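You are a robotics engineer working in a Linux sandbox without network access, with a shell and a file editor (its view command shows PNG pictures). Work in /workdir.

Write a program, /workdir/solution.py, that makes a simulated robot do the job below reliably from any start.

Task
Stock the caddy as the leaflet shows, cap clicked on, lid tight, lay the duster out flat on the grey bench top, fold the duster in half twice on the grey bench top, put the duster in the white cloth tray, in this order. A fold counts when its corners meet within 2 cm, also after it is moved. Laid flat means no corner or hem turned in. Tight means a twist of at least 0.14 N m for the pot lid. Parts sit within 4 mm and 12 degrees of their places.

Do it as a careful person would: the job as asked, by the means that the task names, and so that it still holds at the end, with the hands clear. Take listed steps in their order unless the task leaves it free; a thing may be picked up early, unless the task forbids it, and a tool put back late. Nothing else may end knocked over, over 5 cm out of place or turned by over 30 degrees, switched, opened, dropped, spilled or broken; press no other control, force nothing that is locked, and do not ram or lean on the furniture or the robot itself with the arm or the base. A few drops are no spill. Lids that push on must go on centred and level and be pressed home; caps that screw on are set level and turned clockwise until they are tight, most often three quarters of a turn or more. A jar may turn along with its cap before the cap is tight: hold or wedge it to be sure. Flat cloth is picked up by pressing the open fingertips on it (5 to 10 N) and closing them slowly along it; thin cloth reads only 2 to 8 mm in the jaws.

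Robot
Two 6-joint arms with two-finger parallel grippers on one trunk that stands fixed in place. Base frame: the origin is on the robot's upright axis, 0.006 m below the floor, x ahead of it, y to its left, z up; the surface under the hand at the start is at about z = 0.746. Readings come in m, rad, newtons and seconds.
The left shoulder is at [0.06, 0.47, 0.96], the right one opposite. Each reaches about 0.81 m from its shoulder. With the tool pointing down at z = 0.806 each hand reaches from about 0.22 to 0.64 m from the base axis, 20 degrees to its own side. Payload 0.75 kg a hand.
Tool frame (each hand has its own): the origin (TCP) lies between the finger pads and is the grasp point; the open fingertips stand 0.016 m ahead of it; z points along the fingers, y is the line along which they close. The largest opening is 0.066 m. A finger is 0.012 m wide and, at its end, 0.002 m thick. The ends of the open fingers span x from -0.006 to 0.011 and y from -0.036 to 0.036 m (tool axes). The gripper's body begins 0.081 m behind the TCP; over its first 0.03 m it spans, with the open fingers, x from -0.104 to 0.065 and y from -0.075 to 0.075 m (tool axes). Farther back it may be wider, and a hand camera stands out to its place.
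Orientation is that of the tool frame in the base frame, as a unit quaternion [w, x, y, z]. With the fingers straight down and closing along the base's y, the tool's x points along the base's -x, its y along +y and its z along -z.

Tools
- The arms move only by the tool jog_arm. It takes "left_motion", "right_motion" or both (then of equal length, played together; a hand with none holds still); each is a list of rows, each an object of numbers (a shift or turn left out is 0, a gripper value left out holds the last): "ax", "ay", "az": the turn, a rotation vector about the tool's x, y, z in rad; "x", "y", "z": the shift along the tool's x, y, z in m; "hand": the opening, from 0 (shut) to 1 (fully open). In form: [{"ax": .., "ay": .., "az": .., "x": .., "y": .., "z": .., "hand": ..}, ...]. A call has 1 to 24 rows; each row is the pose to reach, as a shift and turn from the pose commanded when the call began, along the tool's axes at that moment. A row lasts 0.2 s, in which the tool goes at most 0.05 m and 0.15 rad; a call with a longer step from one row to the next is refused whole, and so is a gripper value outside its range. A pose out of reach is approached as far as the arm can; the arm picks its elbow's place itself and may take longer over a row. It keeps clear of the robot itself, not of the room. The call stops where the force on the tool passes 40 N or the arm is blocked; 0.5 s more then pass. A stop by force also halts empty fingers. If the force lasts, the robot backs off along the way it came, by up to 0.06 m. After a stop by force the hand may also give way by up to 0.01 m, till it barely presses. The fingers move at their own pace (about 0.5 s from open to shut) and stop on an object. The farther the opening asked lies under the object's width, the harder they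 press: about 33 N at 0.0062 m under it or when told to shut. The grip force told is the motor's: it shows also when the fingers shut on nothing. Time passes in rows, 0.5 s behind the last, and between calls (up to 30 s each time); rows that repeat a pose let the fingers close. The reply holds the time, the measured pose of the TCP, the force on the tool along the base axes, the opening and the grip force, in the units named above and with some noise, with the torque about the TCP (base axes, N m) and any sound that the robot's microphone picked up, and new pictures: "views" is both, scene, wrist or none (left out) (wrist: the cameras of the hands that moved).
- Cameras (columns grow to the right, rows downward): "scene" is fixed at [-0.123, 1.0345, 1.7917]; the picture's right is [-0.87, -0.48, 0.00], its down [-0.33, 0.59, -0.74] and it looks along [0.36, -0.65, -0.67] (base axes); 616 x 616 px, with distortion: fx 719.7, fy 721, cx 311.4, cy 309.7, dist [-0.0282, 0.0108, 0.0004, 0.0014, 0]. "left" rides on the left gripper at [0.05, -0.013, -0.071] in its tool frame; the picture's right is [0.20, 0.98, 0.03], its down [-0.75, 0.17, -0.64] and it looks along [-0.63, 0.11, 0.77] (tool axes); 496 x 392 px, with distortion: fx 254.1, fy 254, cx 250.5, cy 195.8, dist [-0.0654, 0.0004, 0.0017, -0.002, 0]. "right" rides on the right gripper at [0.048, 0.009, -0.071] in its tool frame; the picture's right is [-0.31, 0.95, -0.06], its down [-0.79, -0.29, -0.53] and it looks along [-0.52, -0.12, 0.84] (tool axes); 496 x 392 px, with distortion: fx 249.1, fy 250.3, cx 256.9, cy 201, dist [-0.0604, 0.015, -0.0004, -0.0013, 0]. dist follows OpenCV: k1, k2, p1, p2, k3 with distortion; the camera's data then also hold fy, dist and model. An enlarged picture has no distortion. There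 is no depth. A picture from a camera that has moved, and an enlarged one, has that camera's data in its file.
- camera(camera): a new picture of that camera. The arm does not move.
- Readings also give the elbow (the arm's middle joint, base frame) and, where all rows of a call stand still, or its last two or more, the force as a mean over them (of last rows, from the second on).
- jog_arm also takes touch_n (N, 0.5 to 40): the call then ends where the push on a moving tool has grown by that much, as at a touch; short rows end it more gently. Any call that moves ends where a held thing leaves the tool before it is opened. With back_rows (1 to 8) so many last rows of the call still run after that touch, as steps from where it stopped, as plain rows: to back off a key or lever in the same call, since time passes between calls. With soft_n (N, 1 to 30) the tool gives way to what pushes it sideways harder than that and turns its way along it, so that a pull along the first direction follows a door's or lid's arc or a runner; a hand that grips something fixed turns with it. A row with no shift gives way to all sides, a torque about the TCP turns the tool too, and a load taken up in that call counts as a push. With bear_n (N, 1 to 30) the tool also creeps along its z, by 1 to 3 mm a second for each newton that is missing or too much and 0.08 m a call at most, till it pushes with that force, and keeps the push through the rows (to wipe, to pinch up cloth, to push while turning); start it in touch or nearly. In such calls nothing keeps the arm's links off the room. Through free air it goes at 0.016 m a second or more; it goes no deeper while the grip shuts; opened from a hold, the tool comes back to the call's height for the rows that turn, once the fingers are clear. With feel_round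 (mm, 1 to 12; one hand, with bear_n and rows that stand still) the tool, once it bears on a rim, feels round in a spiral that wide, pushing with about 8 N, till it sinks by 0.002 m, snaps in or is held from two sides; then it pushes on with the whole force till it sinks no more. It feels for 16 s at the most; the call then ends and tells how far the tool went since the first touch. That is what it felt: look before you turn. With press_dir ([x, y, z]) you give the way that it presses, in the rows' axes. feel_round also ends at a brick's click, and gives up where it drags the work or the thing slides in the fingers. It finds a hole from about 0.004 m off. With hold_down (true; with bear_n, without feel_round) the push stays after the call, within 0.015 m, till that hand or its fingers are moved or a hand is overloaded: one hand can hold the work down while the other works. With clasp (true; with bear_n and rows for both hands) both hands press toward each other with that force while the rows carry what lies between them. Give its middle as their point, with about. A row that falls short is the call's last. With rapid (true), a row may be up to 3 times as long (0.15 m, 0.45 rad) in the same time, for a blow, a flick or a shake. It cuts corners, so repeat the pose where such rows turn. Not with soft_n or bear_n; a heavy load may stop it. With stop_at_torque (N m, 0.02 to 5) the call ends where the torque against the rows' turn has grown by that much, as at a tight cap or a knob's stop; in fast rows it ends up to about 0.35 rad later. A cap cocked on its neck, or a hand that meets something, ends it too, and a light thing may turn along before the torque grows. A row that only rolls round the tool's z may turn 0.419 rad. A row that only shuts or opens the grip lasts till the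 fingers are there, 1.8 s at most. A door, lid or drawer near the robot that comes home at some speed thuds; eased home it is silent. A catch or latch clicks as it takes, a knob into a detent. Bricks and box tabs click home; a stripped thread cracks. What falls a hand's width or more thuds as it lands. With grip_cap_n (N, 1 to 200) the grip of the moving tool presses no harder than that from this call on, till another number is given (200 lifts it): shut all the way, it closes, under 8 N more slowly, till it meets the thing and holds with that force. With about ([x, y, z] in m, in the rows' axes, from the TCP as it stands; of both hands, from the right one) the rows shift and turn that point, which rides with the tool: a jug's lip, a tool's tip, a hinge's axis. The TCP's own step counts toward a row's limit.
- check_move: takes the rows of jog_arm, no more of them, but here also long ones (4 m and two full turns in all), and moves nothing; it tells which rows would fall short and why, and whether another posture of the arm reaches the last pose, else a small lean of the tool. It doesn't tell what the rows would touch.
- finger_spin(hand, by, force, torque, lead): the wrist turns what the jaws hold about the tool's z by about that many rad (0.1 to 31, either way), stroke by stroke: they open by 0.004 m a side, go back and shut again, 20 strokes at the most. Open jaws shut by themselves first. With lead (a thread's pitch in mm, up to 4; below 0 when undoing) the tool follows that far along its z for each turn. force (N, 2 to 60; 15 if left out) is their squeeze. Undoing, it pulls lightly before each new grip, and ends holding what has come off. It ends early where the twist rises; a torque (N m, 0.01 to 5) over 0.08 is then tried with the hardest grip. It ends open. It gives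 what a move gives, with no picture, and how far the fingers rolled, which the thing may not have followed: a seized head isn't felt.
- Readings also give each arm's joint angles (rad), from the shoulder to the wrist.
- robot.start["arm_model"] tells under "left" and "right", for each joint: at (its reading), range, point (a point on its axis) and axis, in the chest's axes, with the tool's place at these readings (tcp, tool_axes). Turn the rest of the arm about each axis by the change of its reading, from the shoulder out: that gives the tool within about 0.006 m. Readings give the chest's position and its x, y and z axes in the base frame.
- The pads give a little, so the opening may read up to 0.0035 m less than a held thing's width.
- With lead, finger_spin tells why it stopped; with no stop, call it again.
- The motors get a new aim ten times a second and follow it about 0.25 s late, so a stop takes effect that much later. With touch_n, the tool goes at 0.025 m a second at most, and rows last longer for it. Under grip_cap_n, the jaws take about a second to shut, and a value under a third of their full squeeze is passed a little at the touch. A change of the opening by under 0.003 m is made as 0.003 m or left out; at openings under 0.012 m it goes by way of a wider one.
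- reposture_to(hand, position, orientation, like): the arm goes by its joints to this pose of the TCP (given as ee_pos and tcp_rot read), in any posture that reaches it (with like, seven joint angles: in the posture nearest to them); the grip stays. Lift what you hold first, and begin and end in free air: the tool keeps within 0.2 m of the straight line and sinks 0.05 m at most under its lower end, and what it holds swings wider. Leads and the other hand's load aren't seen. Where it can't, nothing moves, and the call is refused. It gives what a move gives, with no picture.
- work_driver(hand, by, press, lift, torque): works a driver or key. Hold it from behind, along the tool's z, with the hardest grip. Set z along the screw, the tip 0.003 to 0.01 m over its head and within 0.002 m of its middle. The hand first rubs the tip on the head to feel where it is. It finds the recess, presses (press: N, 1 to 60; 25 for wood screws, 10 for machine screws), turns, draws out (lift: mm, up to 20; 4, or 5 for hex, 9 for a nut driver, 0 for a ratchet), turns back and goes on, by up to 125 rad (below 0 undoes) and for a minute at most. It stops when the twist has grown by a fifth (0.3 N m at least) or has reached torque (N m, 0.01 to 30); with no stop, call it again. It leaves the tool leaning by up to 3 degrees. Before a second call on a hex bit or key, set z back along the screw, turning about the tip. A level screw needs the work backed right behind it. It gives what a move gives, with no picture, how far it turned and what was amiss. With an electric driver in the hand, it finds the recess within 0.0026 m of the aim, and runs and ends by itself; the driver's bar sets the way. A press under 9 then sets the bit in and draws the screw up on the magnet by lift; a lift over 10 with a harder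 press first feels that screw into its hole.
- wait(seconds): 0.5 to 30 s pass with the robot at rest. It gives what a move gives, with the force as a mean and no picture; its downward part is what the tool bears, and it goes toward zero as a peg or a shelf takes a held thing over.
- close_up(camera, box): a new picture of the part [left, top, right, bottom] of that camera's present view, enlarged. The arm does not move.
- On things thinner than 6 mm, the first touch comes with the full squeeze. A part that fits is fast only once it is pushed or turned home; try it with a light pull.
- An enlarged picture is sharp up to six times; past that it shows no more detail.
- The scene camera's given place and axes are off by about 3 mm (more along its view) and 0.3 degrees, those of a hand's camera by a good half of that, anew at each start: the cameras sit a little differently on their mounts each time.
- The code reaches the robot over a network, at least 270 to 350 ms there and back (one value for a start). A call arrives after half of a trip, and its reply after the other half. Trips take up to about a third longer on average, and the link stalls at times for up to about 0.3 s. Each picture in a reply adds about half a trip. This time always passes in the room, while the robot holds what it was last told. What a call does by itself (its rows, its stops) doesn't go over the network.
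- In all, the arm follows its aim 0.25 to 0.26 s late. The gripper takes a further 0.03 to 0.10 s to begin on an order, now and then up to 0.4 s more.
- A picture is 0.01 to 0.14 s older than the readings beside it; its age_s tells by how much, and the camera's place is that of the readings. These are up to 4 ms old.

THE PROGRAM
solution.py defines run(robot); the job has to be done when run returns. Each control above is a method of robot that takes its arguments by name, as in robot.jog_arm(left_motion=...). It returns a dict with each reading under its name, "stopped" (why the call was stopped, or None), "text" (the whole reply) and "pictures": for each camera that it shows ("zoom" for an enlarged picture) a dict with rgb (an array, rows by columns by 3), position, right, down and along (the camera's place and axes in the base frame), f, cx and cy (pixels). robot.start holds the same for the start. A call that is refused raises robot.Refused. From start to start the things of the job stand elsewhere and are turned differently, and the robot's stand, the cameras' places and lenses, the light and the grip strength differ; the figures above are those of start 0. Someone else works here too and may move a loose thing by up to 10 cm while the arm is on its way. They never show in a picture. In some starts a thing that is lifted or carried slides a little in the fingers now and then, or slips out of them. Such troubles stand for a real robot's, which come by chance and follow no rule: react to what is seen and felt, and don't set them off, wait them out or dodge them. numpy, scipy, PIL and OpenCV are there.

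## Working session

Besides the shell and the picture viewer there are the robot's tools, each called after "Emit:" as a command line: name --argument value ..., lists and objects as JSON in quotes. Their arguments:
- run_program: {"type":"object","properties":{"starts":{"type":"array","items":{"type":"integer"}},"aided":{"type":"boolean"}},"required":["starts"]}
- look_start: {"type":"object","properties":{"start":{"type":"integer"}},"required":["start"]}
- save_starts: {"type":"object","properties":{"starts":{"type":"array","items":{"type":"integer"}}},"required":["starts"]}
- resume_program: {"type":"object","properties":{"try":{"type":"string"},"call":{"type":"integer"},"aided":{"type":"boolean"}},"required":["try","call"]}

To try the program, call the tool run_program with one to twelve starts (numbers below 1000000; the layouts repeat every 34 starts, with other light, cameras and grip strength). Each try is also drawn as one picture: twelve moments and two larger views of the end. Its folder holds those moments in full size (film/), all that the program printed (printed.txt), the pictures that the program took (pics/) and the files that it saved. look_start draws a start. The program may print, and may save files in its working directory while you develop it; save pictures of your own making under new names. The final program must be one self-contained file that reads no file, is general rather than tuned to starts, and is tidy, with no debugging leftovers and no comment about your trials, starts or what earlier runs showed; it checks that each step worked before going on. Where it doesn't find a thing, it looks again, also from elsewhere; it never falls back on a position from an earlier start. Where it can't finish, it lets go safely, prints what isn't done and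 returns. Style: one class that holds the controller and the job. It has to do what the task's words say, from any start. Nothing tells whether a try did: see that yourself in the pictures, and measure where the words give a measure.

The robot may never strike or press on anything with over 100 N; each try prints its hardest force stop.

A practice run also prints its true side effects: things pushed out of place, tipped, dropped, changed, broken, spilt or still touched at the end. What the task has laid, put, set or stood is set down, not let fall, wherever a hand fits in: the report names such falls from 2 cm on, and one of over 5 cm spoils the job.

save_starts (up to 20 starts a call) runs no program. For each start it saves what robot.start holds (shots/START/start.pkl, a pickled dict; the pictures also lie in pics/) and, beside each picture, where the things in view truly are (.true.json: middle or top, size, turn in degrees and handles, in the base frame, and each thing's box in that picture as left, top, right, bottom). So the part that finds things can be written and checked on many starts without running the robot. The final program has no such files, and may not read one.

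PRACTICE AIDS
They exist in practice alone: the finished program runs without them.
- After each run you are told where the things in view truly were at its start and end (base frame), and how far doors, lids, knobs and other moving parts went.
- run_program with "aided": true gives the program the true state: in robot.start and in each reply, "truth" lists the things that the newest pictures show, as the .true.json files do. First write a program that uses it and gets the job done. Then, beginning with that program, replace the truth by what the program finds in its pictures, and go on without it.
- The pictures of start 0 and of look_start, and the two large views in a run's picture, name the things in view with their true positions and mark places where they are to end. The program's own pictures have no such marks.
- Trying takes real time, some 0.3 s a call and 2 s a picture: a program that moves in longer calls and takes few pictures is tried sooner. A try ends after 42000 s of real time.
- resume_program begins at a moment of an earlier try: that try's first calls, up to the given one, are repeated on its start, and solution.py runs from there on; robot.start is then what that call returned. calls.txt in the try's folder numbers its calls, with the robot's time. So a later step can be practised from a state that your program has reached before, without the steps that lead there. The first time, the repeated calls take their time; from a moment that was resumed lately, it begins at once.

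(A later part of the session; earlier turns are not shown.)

```bash
cd /workdir && for a in "51 495 526" "38 520 537" "54 520 537" "42 698 715" "49 562 578" "52 640 658" "53 870 886"; do set -- $a; echo == $1; python tmp/tr.py 095_start$1 $2 $3; done; python tmp/show.py 4 480 095_start51:517,518,519,521 095_start38:528,529,530,532
```

```text
== 51
495  301  168   1 | 321 -184   1 | 590 -171   1 | 571  182   1   tips  322  146   3 | 341 -163   2
496  336  138   0 | 350 -151   0 | 587 -172   1 | 571  180   1   tips  341  130   1 | 360 -144   1
497  338  143   1 | 350 -151   1 | 587 -172   1 | 571  180   1   tips  342  129   4 | 359 -143   2
499  503  125 339 | 497 -129 349 | 487 -178 127 | 514  166 118   tips  509  124 357 | 507 -134 358
500  504  132 338 | 499 -135 345 | 492 -179 121 | 509  171 117   tips  510  132 356 | 509 -140 354
501  502  138 339 | 498 -141 344 | 489 -178 120 | 512  171 116   tips  510  137 356 | 508 -146 353
502  498  143 338 | 496 -145 347 | 489 -183 124 | 508  168 114   tips  505  142 356 | 506 -149 356
503  498  145 337 | 495 -148 346 | 488 -188 123 | 514  161 109   tips  506  144 355 | 505 -153 355
504  498  145 337 | 495 -148 346 | 489 -188 123 | 513  161 109   tips  506  144 355 | 505 -153 355
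505  444  144 251 | 439 -147 260 | 430 -189  37 | 452  162  24   tips  449  143 270 | 449 -153 269
506  449  143 125 | 444 -147 137 | 356 -191   4 | 350  161   1   tips  455  143 144 | 455 -152 146
507  449  143 125 | 445 -147 136 | 356 -191   4 | 350  161   1   tips  455  143 144 | 455 -152 146
508  559  143  69 | 556 -148  78 | 367 -187   4 | 366  165   1   tips  566  143  87 | 567 -153  87
509  558  143  69 | 556 -148  78 | 367 -187   4 | 366  165   1   tips  566  143  87 | 567 -153  87
512  457  147  58 | 449 -161  69 | 366 -187   4 | 375  164   1   tips  457  138  79 | 459 -160  79
513  458  146  58 | 449 -161  69 | 366 -187   4 | 375  164   1   tips  457  138  79 | 459 -160  79
514  459  145  58 | 449 -160  68 | 366 -187   4 | 375  164   1   tips  457  138  79 | 459 -160  79
515  462  143  58 | 449 -160  68 | 366 -187   4 | 375  164   1   tips  457  138  79 | 459 -160  79
516  431  142  33 | 412 -162  44 | 365 -191   4 | 375  162   1   tips  430  135  54 | 422 -162  53
517  433  140  33 | 412 -161  44 | 365 -191   4 | 375  162   1   tips  430  135  54 | 422 -162  53
518  432  140  33 | 412 -161  44 | 365 -191   4 | 375  161   1   tips  430  135  54 | 422 -162  53
519  433  139  33 | 412 -161  44 | 365 -191   3 | 375  161   1   tips  430  135  54 | 422 -162  53
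520  401  134   2 | 382 -168   2 | 359 -195   4 | 364  152   1   tips  398  130   7 | 391 -162   5
522  388  129   2 | 354 -196   1 | 344 -210   7 | 349  144   1   tips  384  145   2 | 378 -175   3
523  386  129   2 | 352 -188   3 | 342 -200   8 | 347  147   1   tips  383  148  68 | 375 -176  69
== 38
520  366 -174   4 | 337  176   9 | 537  163  77 | 560 -122  77   tips  536  171  88 | 565 -128  86
523  368 -173   4 | 337  176   8 | 415  153  68 | 446 -139  70   tips  419  159  80 | 452 -138  79
524  368 -173   4 | 337  176   8 | 415  153  68 | 444 -139  70   tips  419  159  80 | 452 -138  79
527  368 -173   4 | 336  176   7 | 384  147  44 | 411 -143  45   tips  389  154  55 | 418 -143  54
528  368 -173   4 | 336  176   7 | 384  146  44 | 411 -143  45   tips  389  154  55 | 418 -143  54
531  369 -172   4 | 344  177  21 | 364  154   1 | 384 -150   2   tips  362  150   7 | 389 -143   4
532  369 -172   4 | 344  178  21 | 364  154   1 | 384 -150   2   tips  362  150   7 | 389 -143   4
533  358 -179   0 | 332  183   0 | 351  162   2 | 360 -180   1   tips  349  161   4 | 376 -159   3
534  357 -175   2 | 334  180   1 | 352  160   3 | 360 -174   4   tips  346  167  69 | 376 -163  68
== 54
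520  328 -127   1 | 378  207   2 | 560  161  74 | 525 -121  86   tips  567  161  90 | 536 -134  90
523  330 -126   1 | 385  208   2 | 464  177  62 | 402 -116  73   tips  465  174  81 | 418 -120  80
524  330 -126   1 | 385  208   2 | 464  178  62 | 402 -116  73   tips  465  174  81 | 418 -120  80
527  327 -128   1 | 384  205   3 | 434  180  37 | 369 -112  48   tips  437  179  55 | 385 -116  53
531  320 -130   1 | 379  201   8 | 412  179   1 | 336 -113   3   tips  410  178   5 | 353 -112   6
532  320 -130   1 | 379  201   8 | 412  180   1 | 336 -113   3   tips  410  178   5 | 353 -112   6
533  302 -139   2 | 365  203   8 | 388  204   2 | 307 -133   7   tips  397  188   4 | 338 -119   5
534  297 -132   1 | 361  200   6 | 376  206   6 | 303 -131   3   tips  400  197  72 | 336 -125  69
== 42
698  512   21  69 | 536 -279  67 | 348 -318   2 | 323   33  13   tips  521   18  89 | 550 -276  84
701  414   14  59 | 429 -296  59 | 349 -318   2 | 323   33  13   tips  411   10  80 | 435 -285  76
702  414   15  59 | 429 -296  59 | 349 -318   2 | 323   33  13   tips  411   10  80 | 435 -285  76
704  414   14  59 | 429 -296  59 | 349 -318   2 | 323   33  13   tips  410   11  80 | 435 -285  76
705  377    9  35 | 392 -299  35 | 347 -321   2 | 323   32  13   tips  375    6  56 | 400 -288  53
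706  377    9  34 | 392 -299  35 | 347 -321   2 | 323   32  13   tips  375    6  56 | 400 -288  53
709  348    8   2 | 361 -307   3 | 343 -324   1 | 317   16  24   tips  345    3   8 | 368 -289   5
711  306   21   5 | 340 -333   3 | 325 -337   1 | 295   17   1   tips  331   16   3 | 356 -301   3
712  305   24   5 | 334 -321   5 | 321 -325   1 | 294   21   1   tips  331   21  66 | 353 -306  70
== 49
562  484  181   1 | 478 -171   9 | 295 -144  75 | 296  160  84   tips  287  157  92 | 288 -144  91
564  479  181   1 | 471 -171   9 | 395 -156  66 | 394  166  70   tips  390  158  81 | 392 -144  80
565  479  181   1 | 471 -171   9 | 395 -156  66 | 394  165  70   tips  390  158  81 | 392 -144  80
568  479  181   1 | 473 -172   8 | 437 -158  42 | 434  160  44   tips  430  155  55 | 434 -146  55
572  479  184   1 | 484 -175   1 | 472 -157   2 | 462  166   3   tips  462  154   6 | 470 -142   7
574  493  186   0 | 495 -176   0 | 496 -175   1 | 485  185   1   tips  470  160   3 | 478 -149   3
575  493  185   1 | 494 -172   1 | 497 -171   1 | 486  183   6   tips  477  176  66 | 484 -161  66
== 52
640  563  212   8 | 530 -135   7 | 346  -95  79 | 372  199  78   tips  365  206  90 | 332  -97  92
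641  563  212   8 | 530 -135   7 | 346  -95  79 | 371  199  78   tips  365  206  90 | 332  -97  92
644  562  212   8 | 521 -135   7 | 453 -111  67 | 478  200  67   tips  472  201  81 | 442 -104  82
645  562  212   8 | 521 -135   7 | 452 -117  69 | 478  200  67   tips  472  201  81 | 442 -104  82
648  562  212   8 | 521 -135   7 | 481 -117  45 | 514  199  41   tips  508  200  55 | 471 -103  57
649  562  212   8 | 521 -135   7 | 481 -117  45 | 515  199  42   tips  508  200  55 | 471 -103  57
650  563  212   8 | 521 -135   7 | 481 -117  45 | 515  199  42   tips  508  200  55 | 471 -103  57
652  567  214   3 | 522 -134  11 | 506 -120   2 | 546  204   3   tips  539  195   5 | 502 -104  10
653  568  214   3 | 522 -134  12 | 506 -120   2 | 546  204   3   tips  539  195   5 | 502 -104  10
654  582  213   1 | 537 -144   1 | 522 -141   2 | 572  212   2   tips  550  193   4 | 508 -112   5
655  582  209   5 | 536 -142   8 | 521 -140   6 | 572  206   6   tips  555  209  66 | 512 -125  66
== 53
870  366 -251   6 | 346   93  21 | 533   77  81 | 555 -212  78   tips  536   80  87 | 565 -215  87
872  366 -251   6 | 349   94  21 | 431   70  71 | 451 -228  67   tips  433   70  79 | 460 -227  76
873  366 -251   6 | 349   94  21 | 431   70  71 | 450 -228  67   tips  433   70  79 | 460 -227  76
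876  366 -251   6 | 349   94  20 | 394   65  47 | 417 -231  44   tips  398   65  54 | 428 -230  53
879  366 -251   6 | 349   94  20 | 394   64  47 | 417 -231  44   tips  398   65  54 | 428 -230  53
880  366 -252   5 | 349   94  21 | 368   66   2 | 391 -238   2   tips  370   61   5 | 399 -232   4
882  353 -251   4 | 324  105   2 | 341   87   3 | 367 -266   1   tips  353   72   3 | 386 -246   2
883  352 -246   6 | 326  104   2 | 339   87   4 | 369 -256   3   tips  353   78  67 | 386 -249  71
```

View /workdir/tmp/o.png

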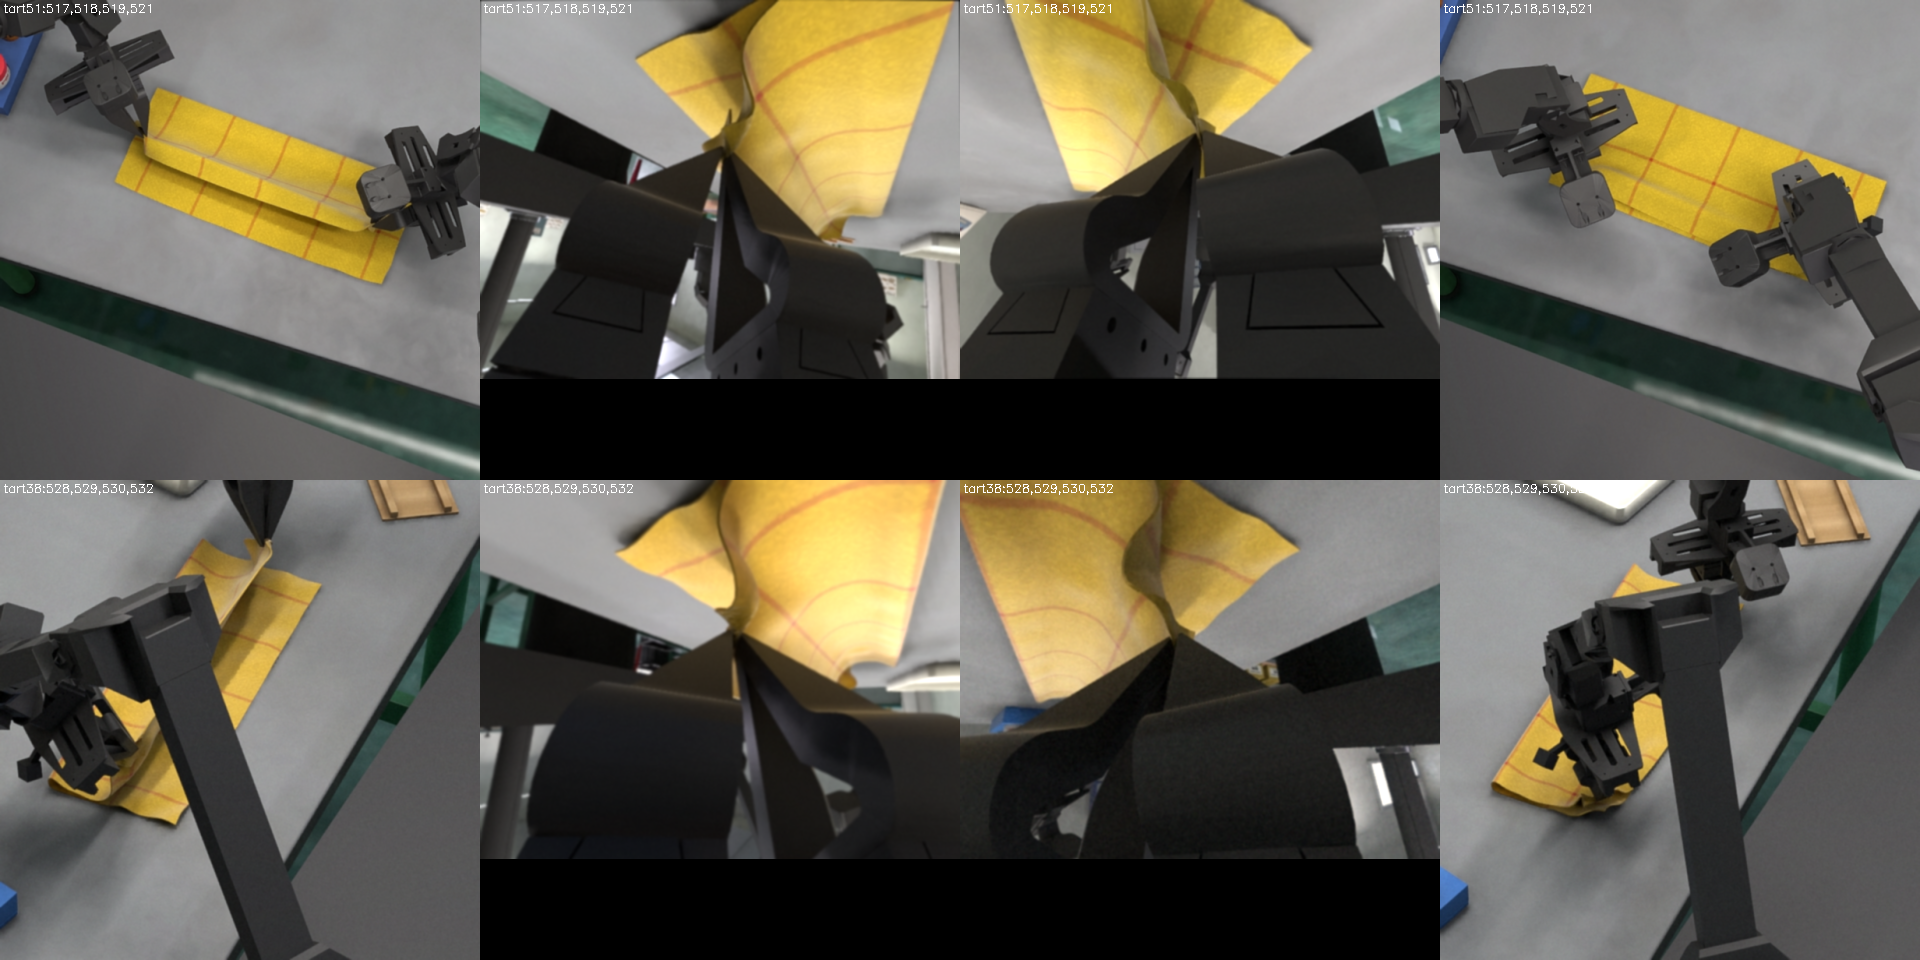

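```bash
cd /workdir && for a in "51 536 577" "38 548 588" "49 589 629" "53 896 936" "54 547 587"; do set -- $a; echo == $1; python tmp/tr.py 095_start$1 $2 $3; done; python tmp/show.py 6 330 095_start38:567,571,573,574,575,577 095_start49:608,612,614,615,616,618 095_start53:915,919,921,922,923,925 095_start51:555,559,561,562,563,565
```

```text
== 51
536  621   41   2 | 304   40   3 | 290   49   7 | 636   82   1   tips  492  184 285 | 470 -189 313
544  608   43   2 | 297   40  20 | 289   47   3 | 623   83   1   tips  335  101 105 | 319   28   6
546  608   43   2 | 298   40  20 | 288   45   2 | 623   83   1   tips  327   38  12 | 319   28   6
548  609   43   2 | 308   43   9 | 292   50   1 | 623   84   1   tips  327   38  12 | 324   24   6
549  609   43   2 | 304   43   7 | 290   50   1 | 623   84   1   tips  327   38  12 | 331  -93  67
551  609   43   2 | 299   38  11 | 286   46   5 | 623   84   1   tips  327   24  12 | 332  -94  68
552  609   43   2 | 298   37  12 | 285   45   6 | 623   84   1   tips  327   24  12 | 332  -94  68
553  609   43   2 | 297   35  18 | 284   42  14 | 623   84   1   tips  314   25   5 | 332  -94  68
557  608   41   2 | 297   35  18 | 284   42  14 | 622   82   1   tips  314   25   5 | 339  -58  13
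558  607   41   2 | 297   35  18 | 284   42  14 | 622   81   1   tips  314   25   5 | 333  -60   6
560  606   41   2 | 464   55 173 | 460   57 189 | 621   80   1   tips  465   38 159 | 483  -49 161
561  606   41   2 | 464   55 173 | 460   56 189 | 621   80   1   tips  465   38 159 | 483  -49 161
564  606   40   2 | 594   64  39 | 611   63  48 | 620   80   1   tips  591   49  24 | 621  -30  27
565  606   40   2 | 594   64  39 | 611   63  47 | 620   80   1   tips  591   49  24 | 621  -30  27
567  606   40   3 | 597   68  38 | 614   67  47 | 620   80   1   tips  595   53  24 | 621  -33  24
570  606   40   4 | 598   68  29 | 614   72  33 | 620   80   1   tips  595   54  14 | 640 -107  74
571  606   40   4 | 597   70  26 | 617   73  30 | 620   80   1   tips  594   47  18 | 640 -107  74
572  606   44   6 | 600   79  15 | 620   79  25 | 619   84   1   tips  579  120  68 | 640 -107  74
== 38
548  275   91   3 | 629   97   1 | 609   80   2 | 276   88   4   tips  465  202 302 | 472 -152 300
556  276   84   5 | 615  100   1 | 594   83   2 | 281   79   9   tips  324  139 103 | 306   63   5
558  282   87   8 | 615  100   1 | 594   83   2 | 285   80  11   tips  313   75  14 | 306   63   5
559  281   86   8 | 615  100   1 | 594   83   2 | 285   80  11   tips  313   75  14 | 306   63   5
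560  285   90   4 | 615  101   1 | 594   83   2 | 289   85   7   tips  313   73  14 | 313   61   5
561  276   85   2 | 615  101   1 | 594   83   2 | 280   80   5   tips  313   73  14 | 308  -59  63
563  269   77   5 | 614  101   1 | 594   83   2 | 274   71   7   tips  309   59  14 | 308  -59  63
564  269   77   5 | 614  101   1 | 594   83   2 | 273   70   7   tips  309   59  14 | 308  -59  63
565  262   75   5 | 614  101   1 | 594   83   2 | 264   75  12   tips  299   62   7 | 308  -59  63
570  263   75   5 | 614  101   1 | 593   83   2 | 264   75  12   tips  299   62   7 | 299  -24   7
572  446   75 200 | 611  101   2 | 591   83   3 | 448   82 196   tips  450   68 162 | 450  -21 161
573  446   75 200 | 611  101   2 | 591   83   3 | 449   82 196   tips  450   68 162 | 450  -21 161
574  446   75 200 | 611  101   2 | 591   83   3 | 448   82 196   tips  450   68 162 | 450  -21 161
576  622   73  43 | 609  101   1 | 589   82   2 | 614   85  42   tips  585   68  28 | 592  -16  27
579  627   80  42 | 609  101   1 | 590   82   2 | 619   92  42   tips  589   74  27 | 592  -16  25
580  627   81  42 | 609  101   1 | 590   82   2 | 619   92  42   tips  589   74  27 | 604  -92  76
582  627   83  30 | 609  101   1 | 590   82   2 | 618   93  31   tips  589   74  17 | 604  -92  76
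583  630   85  22 | 609  103   1 | 601  104   3 | 622   94  26   tips  586   68  17 | 604  -92  76
584  628   96  10 | 607  108   1 | 598  111   1 | 622  107   6   tips  580  143  69 | 604  -92  76
== 49
589  263   97   1 | 618   77   1 | 617   82   1 | 263   92   5   tips  440  196 294 | 446 -150 301
596  263   97   1 | 618   77   1 | 617   82   1 | 263   92   6   tips  315  143 104 | 292   69   7
597  281   97   1 | 600   84   1 | 598   89   1 | 268   89   3   tips  316  143 104 | 289   73   6
599  284   95   2 | 600   84   1 | 598   89   1 | 268   88   5   tips  293   78  12 | 289   73   6
600  284   95   2 | 600   84   1 | 598   89   1 | 269   88   5   tips  293   78  12 | 289   73   6
601  277  102   2 | 600   84   1 | 599   89   1 | 273   94   9   tips  293   77  12 | 299   70   6
602  276  102   2 | 600   84   1 | 599   89   1 | 273   95   8   tips  293   77  12 | 288  -50  62
604  255   92   1 | 600   84   1 | 599   89   1 | 255   85   5   tips  290   66  12 | 288  -50  62
606  252   90   1 | 600   84   1 | 599   89   1 | 251   89  12   tips  287   71   4 | 288  -50  62
610  252   90   1 | 600   84   1 | 598   89   1 | 252   89  12   tips  287   71   4 | 281   -4  13
611  252   89   1 | 600   85   1 | 598   89   1 | 251   89  12   tips  287   71   4 | 280  -10   7
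613  411   80 180 | 599   85   1 | 597   89   1 | 428   81 197   tips  436   66 162 | 430  -18 163
617  602   58  59 | 599   85   1 | 597   89   1 | 604   68  52   tips  578   58  28 | 573  -20  31
619  601   56  59 | 599   85   1 | 597   89   1 | 603   66  53   tips  577   58  28 | 571  -20  27
620  603   57  59 | 599   85   1 | 597   89   1 | 606   68  53   tips  580   60  28 | 571  -16  29
621  604   58  58 | 599   85   1 | 597   89   1 | 606   68  53   tips  580   60  28 | 571  -94  81
623  607   61  48 | 599   85   1 | 597   89   1 | 610   71  42   tips  584   63  18 | 571  -94  81
624  618   64  32 | 599   86   1 | 597   90   2 | 614   75  27   tips  577   57  16 | 571  -94  81
625  620   73  19 | 598   87   1 | 596   92   2 | 618   81  11   tips  583  134  67 | 571  -94  81
== 53
896  290   33   6 | 637   50   2 | 623   36   5 | 279   16   3   tips  475  153 296 | 480 -202 297
904  281   32   6 | 625   53   2 | 610   39   4 | 281   15   3   tips  324   80 100 | 308    4   5
905  280   32   5 | 625   53   2 | 610   39   4 | 280   15   3   tips  307   37  13 | 308    4   5
906  293   33  11 | 625   53   2 | 610   39   4 | 279   16   4   tips  312   13  13 | 308    4   5
907  293   33  10 | 625   53   2 | 610   39   4 | 280   15   4   tips  312   13  13 | 308    4   5
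908  295   34  11 | 625   53   2 | 610   39   4 | 282   18   6   tips  311   12  13 | 315    3   6
909  289   31  14 | 625   53   2 | 610   39   4 | 277   14   2   tips  311   12  13 | 320 -116  66
911  282   26  15 | 625   53   2 | 610   39   4 | 273   12   1   tips  317    1  13 | 320 -116  66
912  279   22  17 | 625   53   2 | 610   39   4 | 272    9   2   tips  317    1  13 | 320 -116  66
913  277   24  15 | 625   53   2 | 610   39   4 | 268   10   4   tips  305    4   5 | 320 -116  66
914  277   24  14 | 625   53   2 | 610   39   4 | 268   10   4   tips  305    4   5 | 320 -116  66
916  277   25  14 | 625   53   2 | 610   39   4 | 268   10   4   tips  306    4   5 | 364 -116  33
917  277   24  15 | 622   48   2 | 608   35   4 | 268    9   5   tips  306    4   5 | 311  -79  12
918  276   23  17 | 622   47   2 | 607   33   4 | 269    5   8   tips  306    4   5 | 310  -84   8
920  457   37 188 | 622   47   1 | 607   33   4 | 463   20 195   tips  459   16 160 | 463  -78 163
924  619   33  52 | 622   47   2 | 605   37   7 | 627   26  52   tips  599   18  28 | 606  -72  29
927  621   34  51 | 622   47   1 | 604   39   8 | 629   28  49   tips  601   20  27 | 604  -69  29
928  621   34  51 | 622   47   1 | 604   39   8 | 629   29  49   tips  601   20  27 | 611 -145  78
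930  621   35  40 | 622   48   1 | 603   46   3 | 629   29  39   tips  601   20  17 | 611 -145  78
931  629   33  35 | 622   48   1 | 604   48   4 | 638   26  31   tips  598   14  18 | 611 -145  78
932  629   49  12 | 620   53   1 | 603   53   2 | 639   42  15   tips  593   89  68 | 611 -145  78
== 54
547  288   88   1 | 626  105   7 | 636   91   7 | 290   82   3   tips  483  199 296 | 455 -171 304
555  290   89   1 | 606  109   6 | 615   98   7 | 290   81  12   tips  333  140 101 | 315   63   5
556  290   89   2 | 606  109   6 | 615   98   7 | 290   81  12   tips  316   94  21 | 315   63   5
557  294   86   6 | 606  109   6 | 615   98   7 | 297   72  23   tips  318   70  13 | 315   63   5
559  297   89   8 | 606  110   6 | 616   98   6 | 294   52  26   tips  318   69  13 | 322   60   5
560  292   87   3 | 606  110   6 | 616   98   6 | 294   59  31   tips  318   69  13 | 319  -59  63
562  285   83  10 | 606  110   6 | 616   98   6 | 280   74  12   tips  312   57  12 | 319  -59  63
563  284   82  10 | 606  110   6 | 616   98   6 | 279   73  12   tips  312   57  12 | 319  -59  63
564  283   81  14 | 606  110   6 | 616   98   6 | 275   71  15   tips  309   61   6 | 319  -59  63
566  283   81  14 | 606  110   6 | 616   98   6 | 275   72  15   tips  309   61   6 | 344  -52 188
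568  283   81  13 | 606  108   7 | 615   96   7 | 275   72  15   tips  309   61   6 | 326  -24  12
569  283   81  13 | 606  106   7 | 615   94   7 | 275   72  15   tips  309   61   6 | 316  -26   7
571  455   89 188 | 604  107   7 | 613   95   7 | 466   84 194   tips  462   70 162 | 471  -25 161
575  607   95  50 | 602  107   6 | 611   96   7 | 611  100  42   tips  587   81  27 | 601  -15  26
576  607   94  50 | 602  107   6 | 611   96   7 | 611  100  42   tips  587   81  27 | 601  -15  26
577  607   95  50 | 602  107   6 | 611   96   7 | 611  100  42   tips  587   81  27 | 602  -15  25
578  607   94  50 | 602  107   6 | 611   96   7 | 611  100  43   tips  587   81  27 | 598   -9  25
581  607   95  41 | 602  107   7 | 610   97   8 | 611  100  34   tips  587   81  17 | 612  -86  77
582  614  100  28 | 598  105  10 | 606   96   8 | 608  108  17   tips  584   73  18 | 612  -86  77
583  611  109  16 | 600  108   5 | 607   98   6 | 611  112   9   tips  576  149  69 | 612  -86  77
```

View /workdir/tmp/o.png

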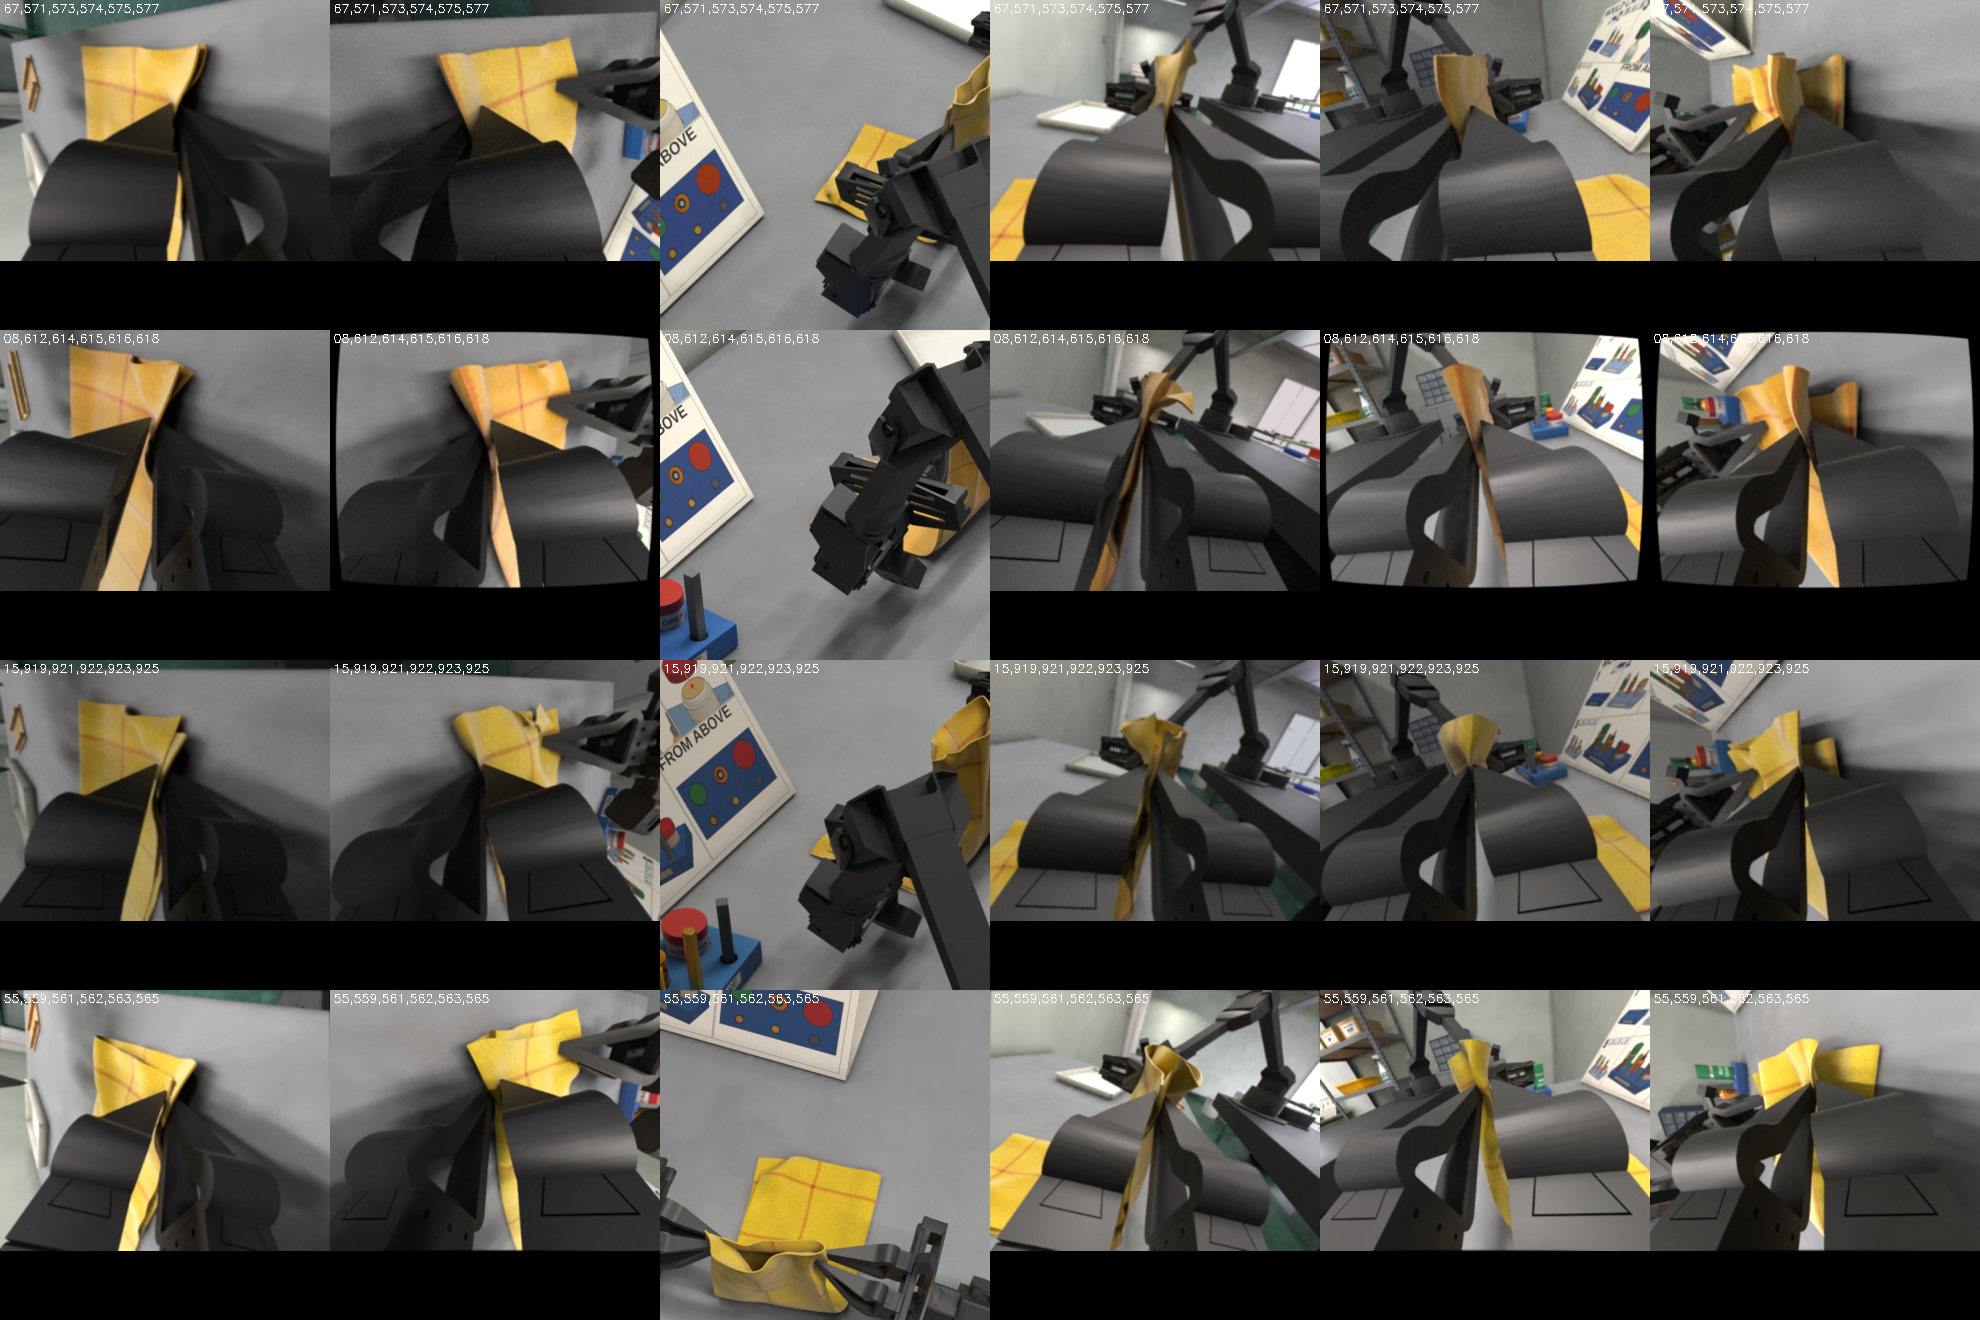

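```bash
cd /workdir && for s in 38 49 51 53 54; do grep -E " tow |in tray|tray [0-9]|FAILED put" runs/095_start$s/notes.txt | tail -5| cut -c1-200; done; python tmp/show.py 5 390 095_start38:f613 095_start49:f654 095_start51:f601 095_start53:f952 095_start54:f631 095_start38:620 095_start49:661 095_start51:608 095_start53:959 095_start54:638 095_start38:f627 095_start49:f667 095_start51:f614 095_start53:f965 095_start54:f645
```

```text
[627 1176.7] in tray -0.0043
[627 1176.7] FAILED put_away () the duster is out of reach
[633 1184.5] tray 0.9232 ('vs truth', [-0.8, -0.6, 0.5], -97.0, 0) 83.2347
[635 1189.0] in tray -0.0045
[635 1189.0] FAILED put_away () the duster is out of reach
[667 1223.7] in tray -0.0013
[667 1223.7] FAILED put_away () the duster is out of reach
[673 1231.5] tray 0.4697 ('vs truth', [3.1, 0.4, 0.5], -135.0, 0) 44.8318
[675 1235.5] in tray -0.0014
[675 1235.5] FAILED put_away () the duster is out of reach
[388 735.6] tray 1.2962 ('vs truth', [6.0, 0.9, 0.5], -95.0, 0) 84.799
[580 1106.4] tray 1.137 ('vs truth', [6.0, 0.9, 0.5], -95.0, 0) 84.8384
[601 1148.8] tow -0.0076 [array([ 0.48, -0.1 ]), array([ 0.59, -0.22]), array([ 0.7 , -0.34]), array([ 0.65, -0.5 ])] lean 0.42
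[614 1177.7] in tray -0.0072
[559 960.2] tray 0.2555 ('vs truth', [27.9, 25.6, -0.5], -88.0, 0) 2.2116
[939 1652.5] tray 0.2419 ('vs truth', [14.5, -0.6, -0.5], -88.0, 0) 92.2307
[952 1679.5] tow 0.0265 [array([ 0.47, -0.18]), array([ 0.58, -0.28]), array([ 0.63, -0.4 ]), array([ 0.61, -0.54])] lean 0.14
[965 1706.1] in tray -0.0143
[393 748.6] tray 0.6837 ('vs truth', [0.6, 0.1, -0.5], -98.0, 0) 81.7795
[617 1184.3] tray 0.5708 ('vs truth', [0.4, -0.0, -0.5], -98.0, 0) 81.7639
[631 1215.8] tow 0.0035 [array([ 0.45, -0.08]), array([ 0.52, -0.19]), array([ 0.57, -0.3 ]), array([ 0.53, -0.41])] lean 0.0
[645 1250.3] in tray -0.0169
```

View /workdir/tmp/o.png

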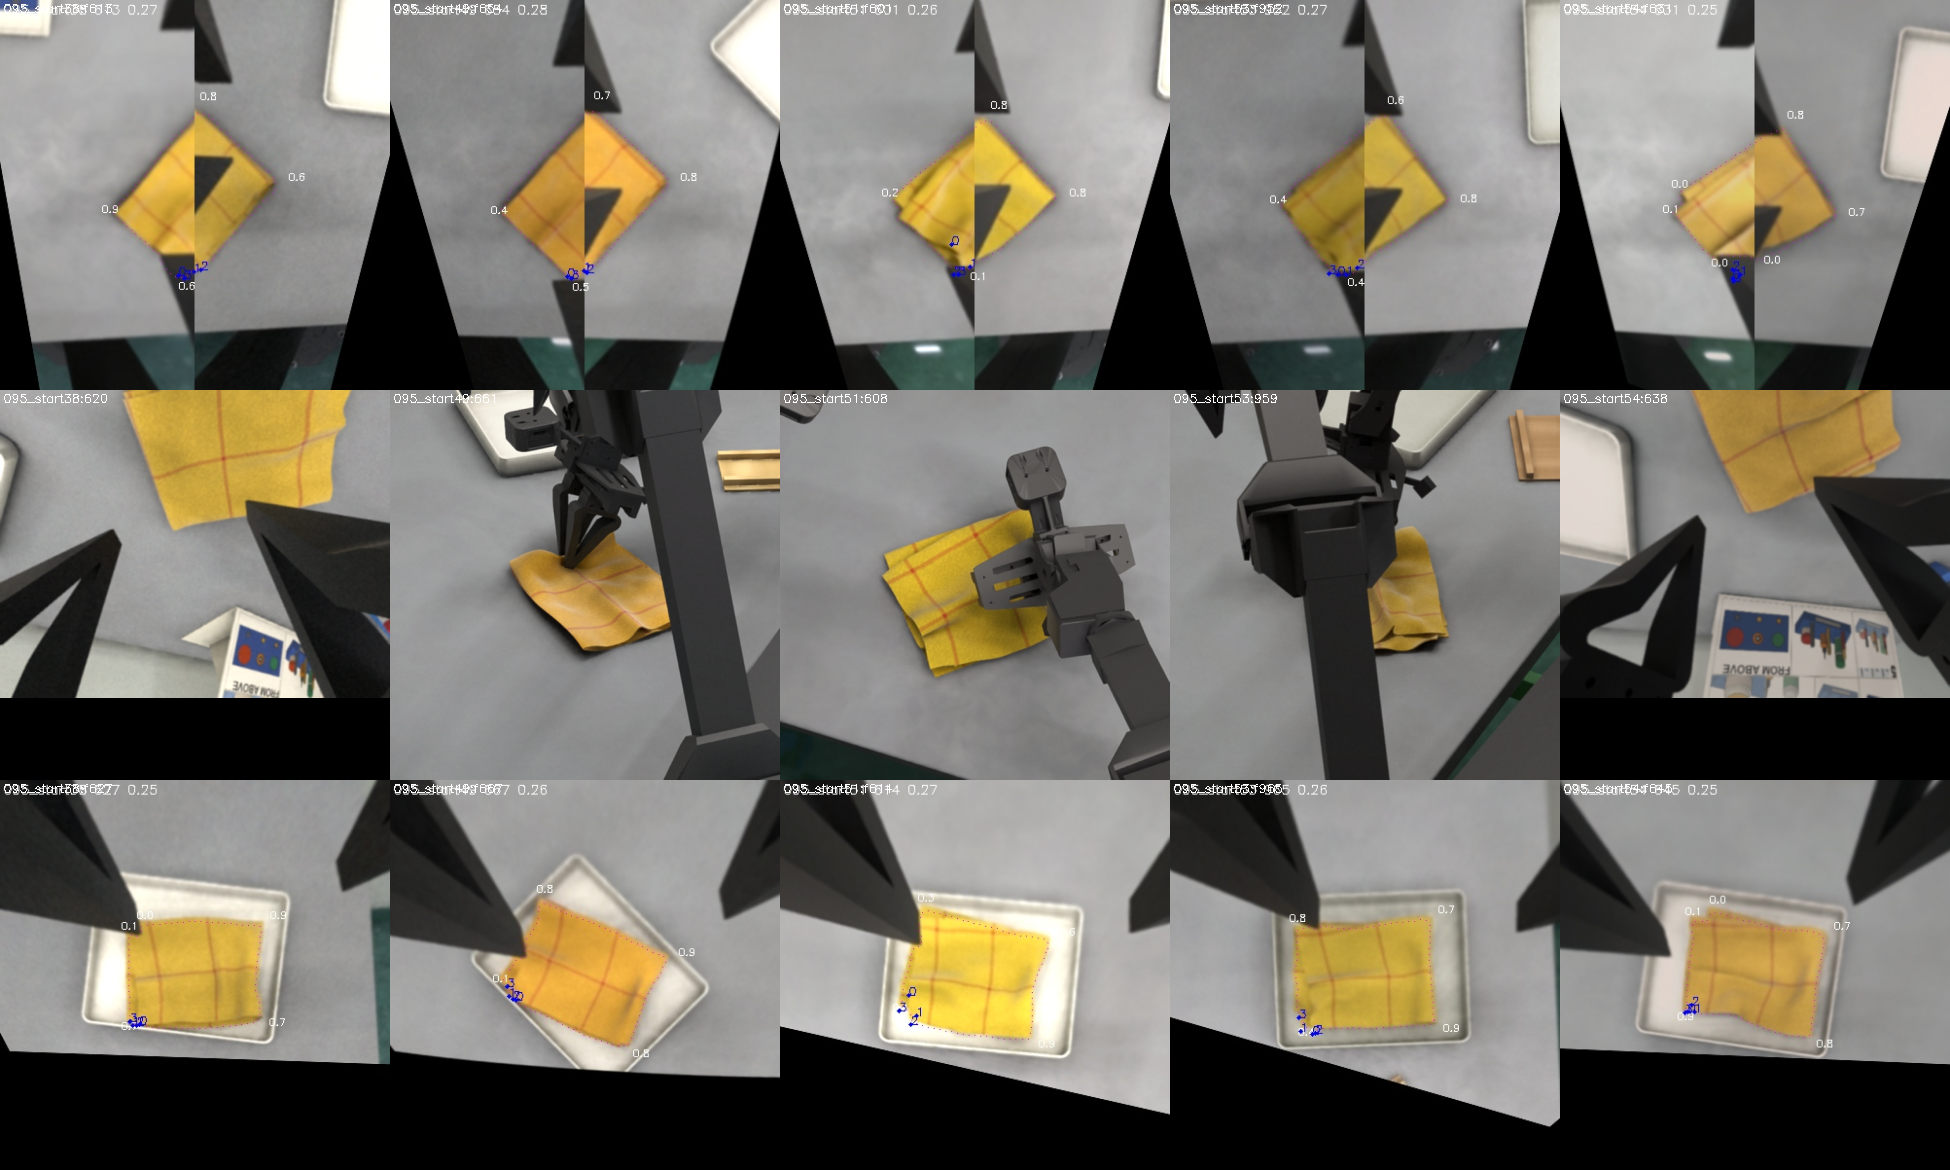

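```bash
cd /workdir && python tmp/seq.py '095*'; cat tmp/cl.py; N=24 python tmp/cl.py 8 245 095_start45 095_start53 095_start37
```

```text
095_start35 >403:29/275 p>412:68/133 p>421:82/94 rS>447:88/107 fS>473:97/16 fS>499:97/23 nX>524:23/334 p>533:26/329 p>543:26/330 p>552:27/328 p>566:27/326 p>580:27/318 p>594:29/319 p>608:29/312 p>622:29/312 p>636:29/312 p>650:29/312 p>664:29/313 p>678:29/314 nL>704:83/153 rS>731:92/93 fS>757:97/26 fS>783:97/22
095_start37 >434:30/276 p>443:40/235 nL>472:59/277 p>481:55/281 p>490:55/281 p>499:55/281 p>513:57/281 p>527:57/288 nS>552:42/342 p>561:42/341 lX>588:43/353 p>597:44/354 p>606:44/357 p>615:49/335 p>629:48/334 p>643:48/335 fS>672:99/4* p>681:93/41 fS>706:100/4* p>715:94/44 fS>741:99/6* p>750:92/49 fS>774:99/12 p>783:92/54 fS>807:99/3*
095_start38 >407:36/248 p>416:53/183 p>425:66/173 lS>448:94/23 lL>472:97/50 fL>501:99/3* n>537:50/268 sw>548:51/269 >588:27/431 >594:27/431 >603:27/430 >613:27/430 >627:25/442 >635:25/442
095_start41 
095_start42 >617:33/267 p>626:58/187 nL>655:88/69 fL>678:99/9* n>715:50/260 X>721:50/260 X>727:50/260 X>733:50/260 X>739:50/260 X>745:50/260 X>751:50/260 X>757:50/260
095_start45 >451:30/282 p>461:58/183 nS>488:89/58 nL>512:100/3* nL>535:100/2* rS>571:93/76 fS>596:94/77 nS>621:95/60 nS>646:95/69 nS>670:97/60 nS>694:96/58 nS>718:97/62 nS>742:97/61 nS>767:96/66
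095_start49 >408:30/282 p>417:44/220 p>427:56/221 nL>454:96/64 rX>480:92/88 fL>504:97/53 nL>528:100/6* f>578:51/269 sw>589:51/267 >629:27/423 >635:27/423 >644:27/425 >654:28/425 >667:26/438 >675:26/438
095_start50 
095_start51 >391:28/279 p>401:39/257 p>410:50/262 nS>437:84/80 rS>465:95/57 lL>490:99/3* n>526:50/256 sw>536:49/255 >577:25/422 >583:25/422 >592:25/424 >601:26/424 >614:27/421
095_start52 >560:29/267 p>569:53/188 nL>598:96/23 fL>622:98/12 f>658:51/262 sw>668:51/262 sw>678:50/262 X>715:45/267 p>724:44/267 p>733:45/267 rS>762:42/263 nS>788:43/258 p>797:43/259 p>806:44/260 p>815:44/260 nS>842:41/259
095_start53 >578:29/268 p>587:42/260 p>597:55/198 nL>624:88/92 lS>650:95/75 lL>684:97/87 nL>718:97/77 nL>742:96/80 nL>766:96/79 nL>789:97/78 nL>813:97/84 nL>836:98/10 n>886:51/252 sw>896:51/252 >936:26/420 >942:26/420 >952:27/419 >965:26/443
095_start54 >412:25/299 p>421:39/243 p>430:62/218 nL>466:96/16 rS>501:98/17 r>537:50/266 sw>547:50/265 >587:25/434 p>596:25/433 p>605:25/434 p>614:25/435 >620:25/435 >631:25/433 >645:25/433
"""cl.py COLS W RUNGLOB... : the cloth charts of some runs, one run per row"""
from dev.util import *
import os
cols,w=int(sys.argv[1]),int(sys.argv[2]);ims=[]
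for g in sys.argv[3:]:
  for r in sorted(glob.glob('runs/'+g)):
    L=[cv2.resize(cv2.imread(f),(w,w),interpolation=cv2.INTER_AREA) for f in sorted(glob.glob(r+'/fit_*_cloth.jpg'),key=lambda f:int(f.split('fit_')[1].split('_')[0]))[:int(os.environ.get('N',99))]]
    while len(L)%cols:L.append(np.zeros((w,w,3),np.uint8))
    ims+=L
mont(ims,'tmp/o.png',cols)
```

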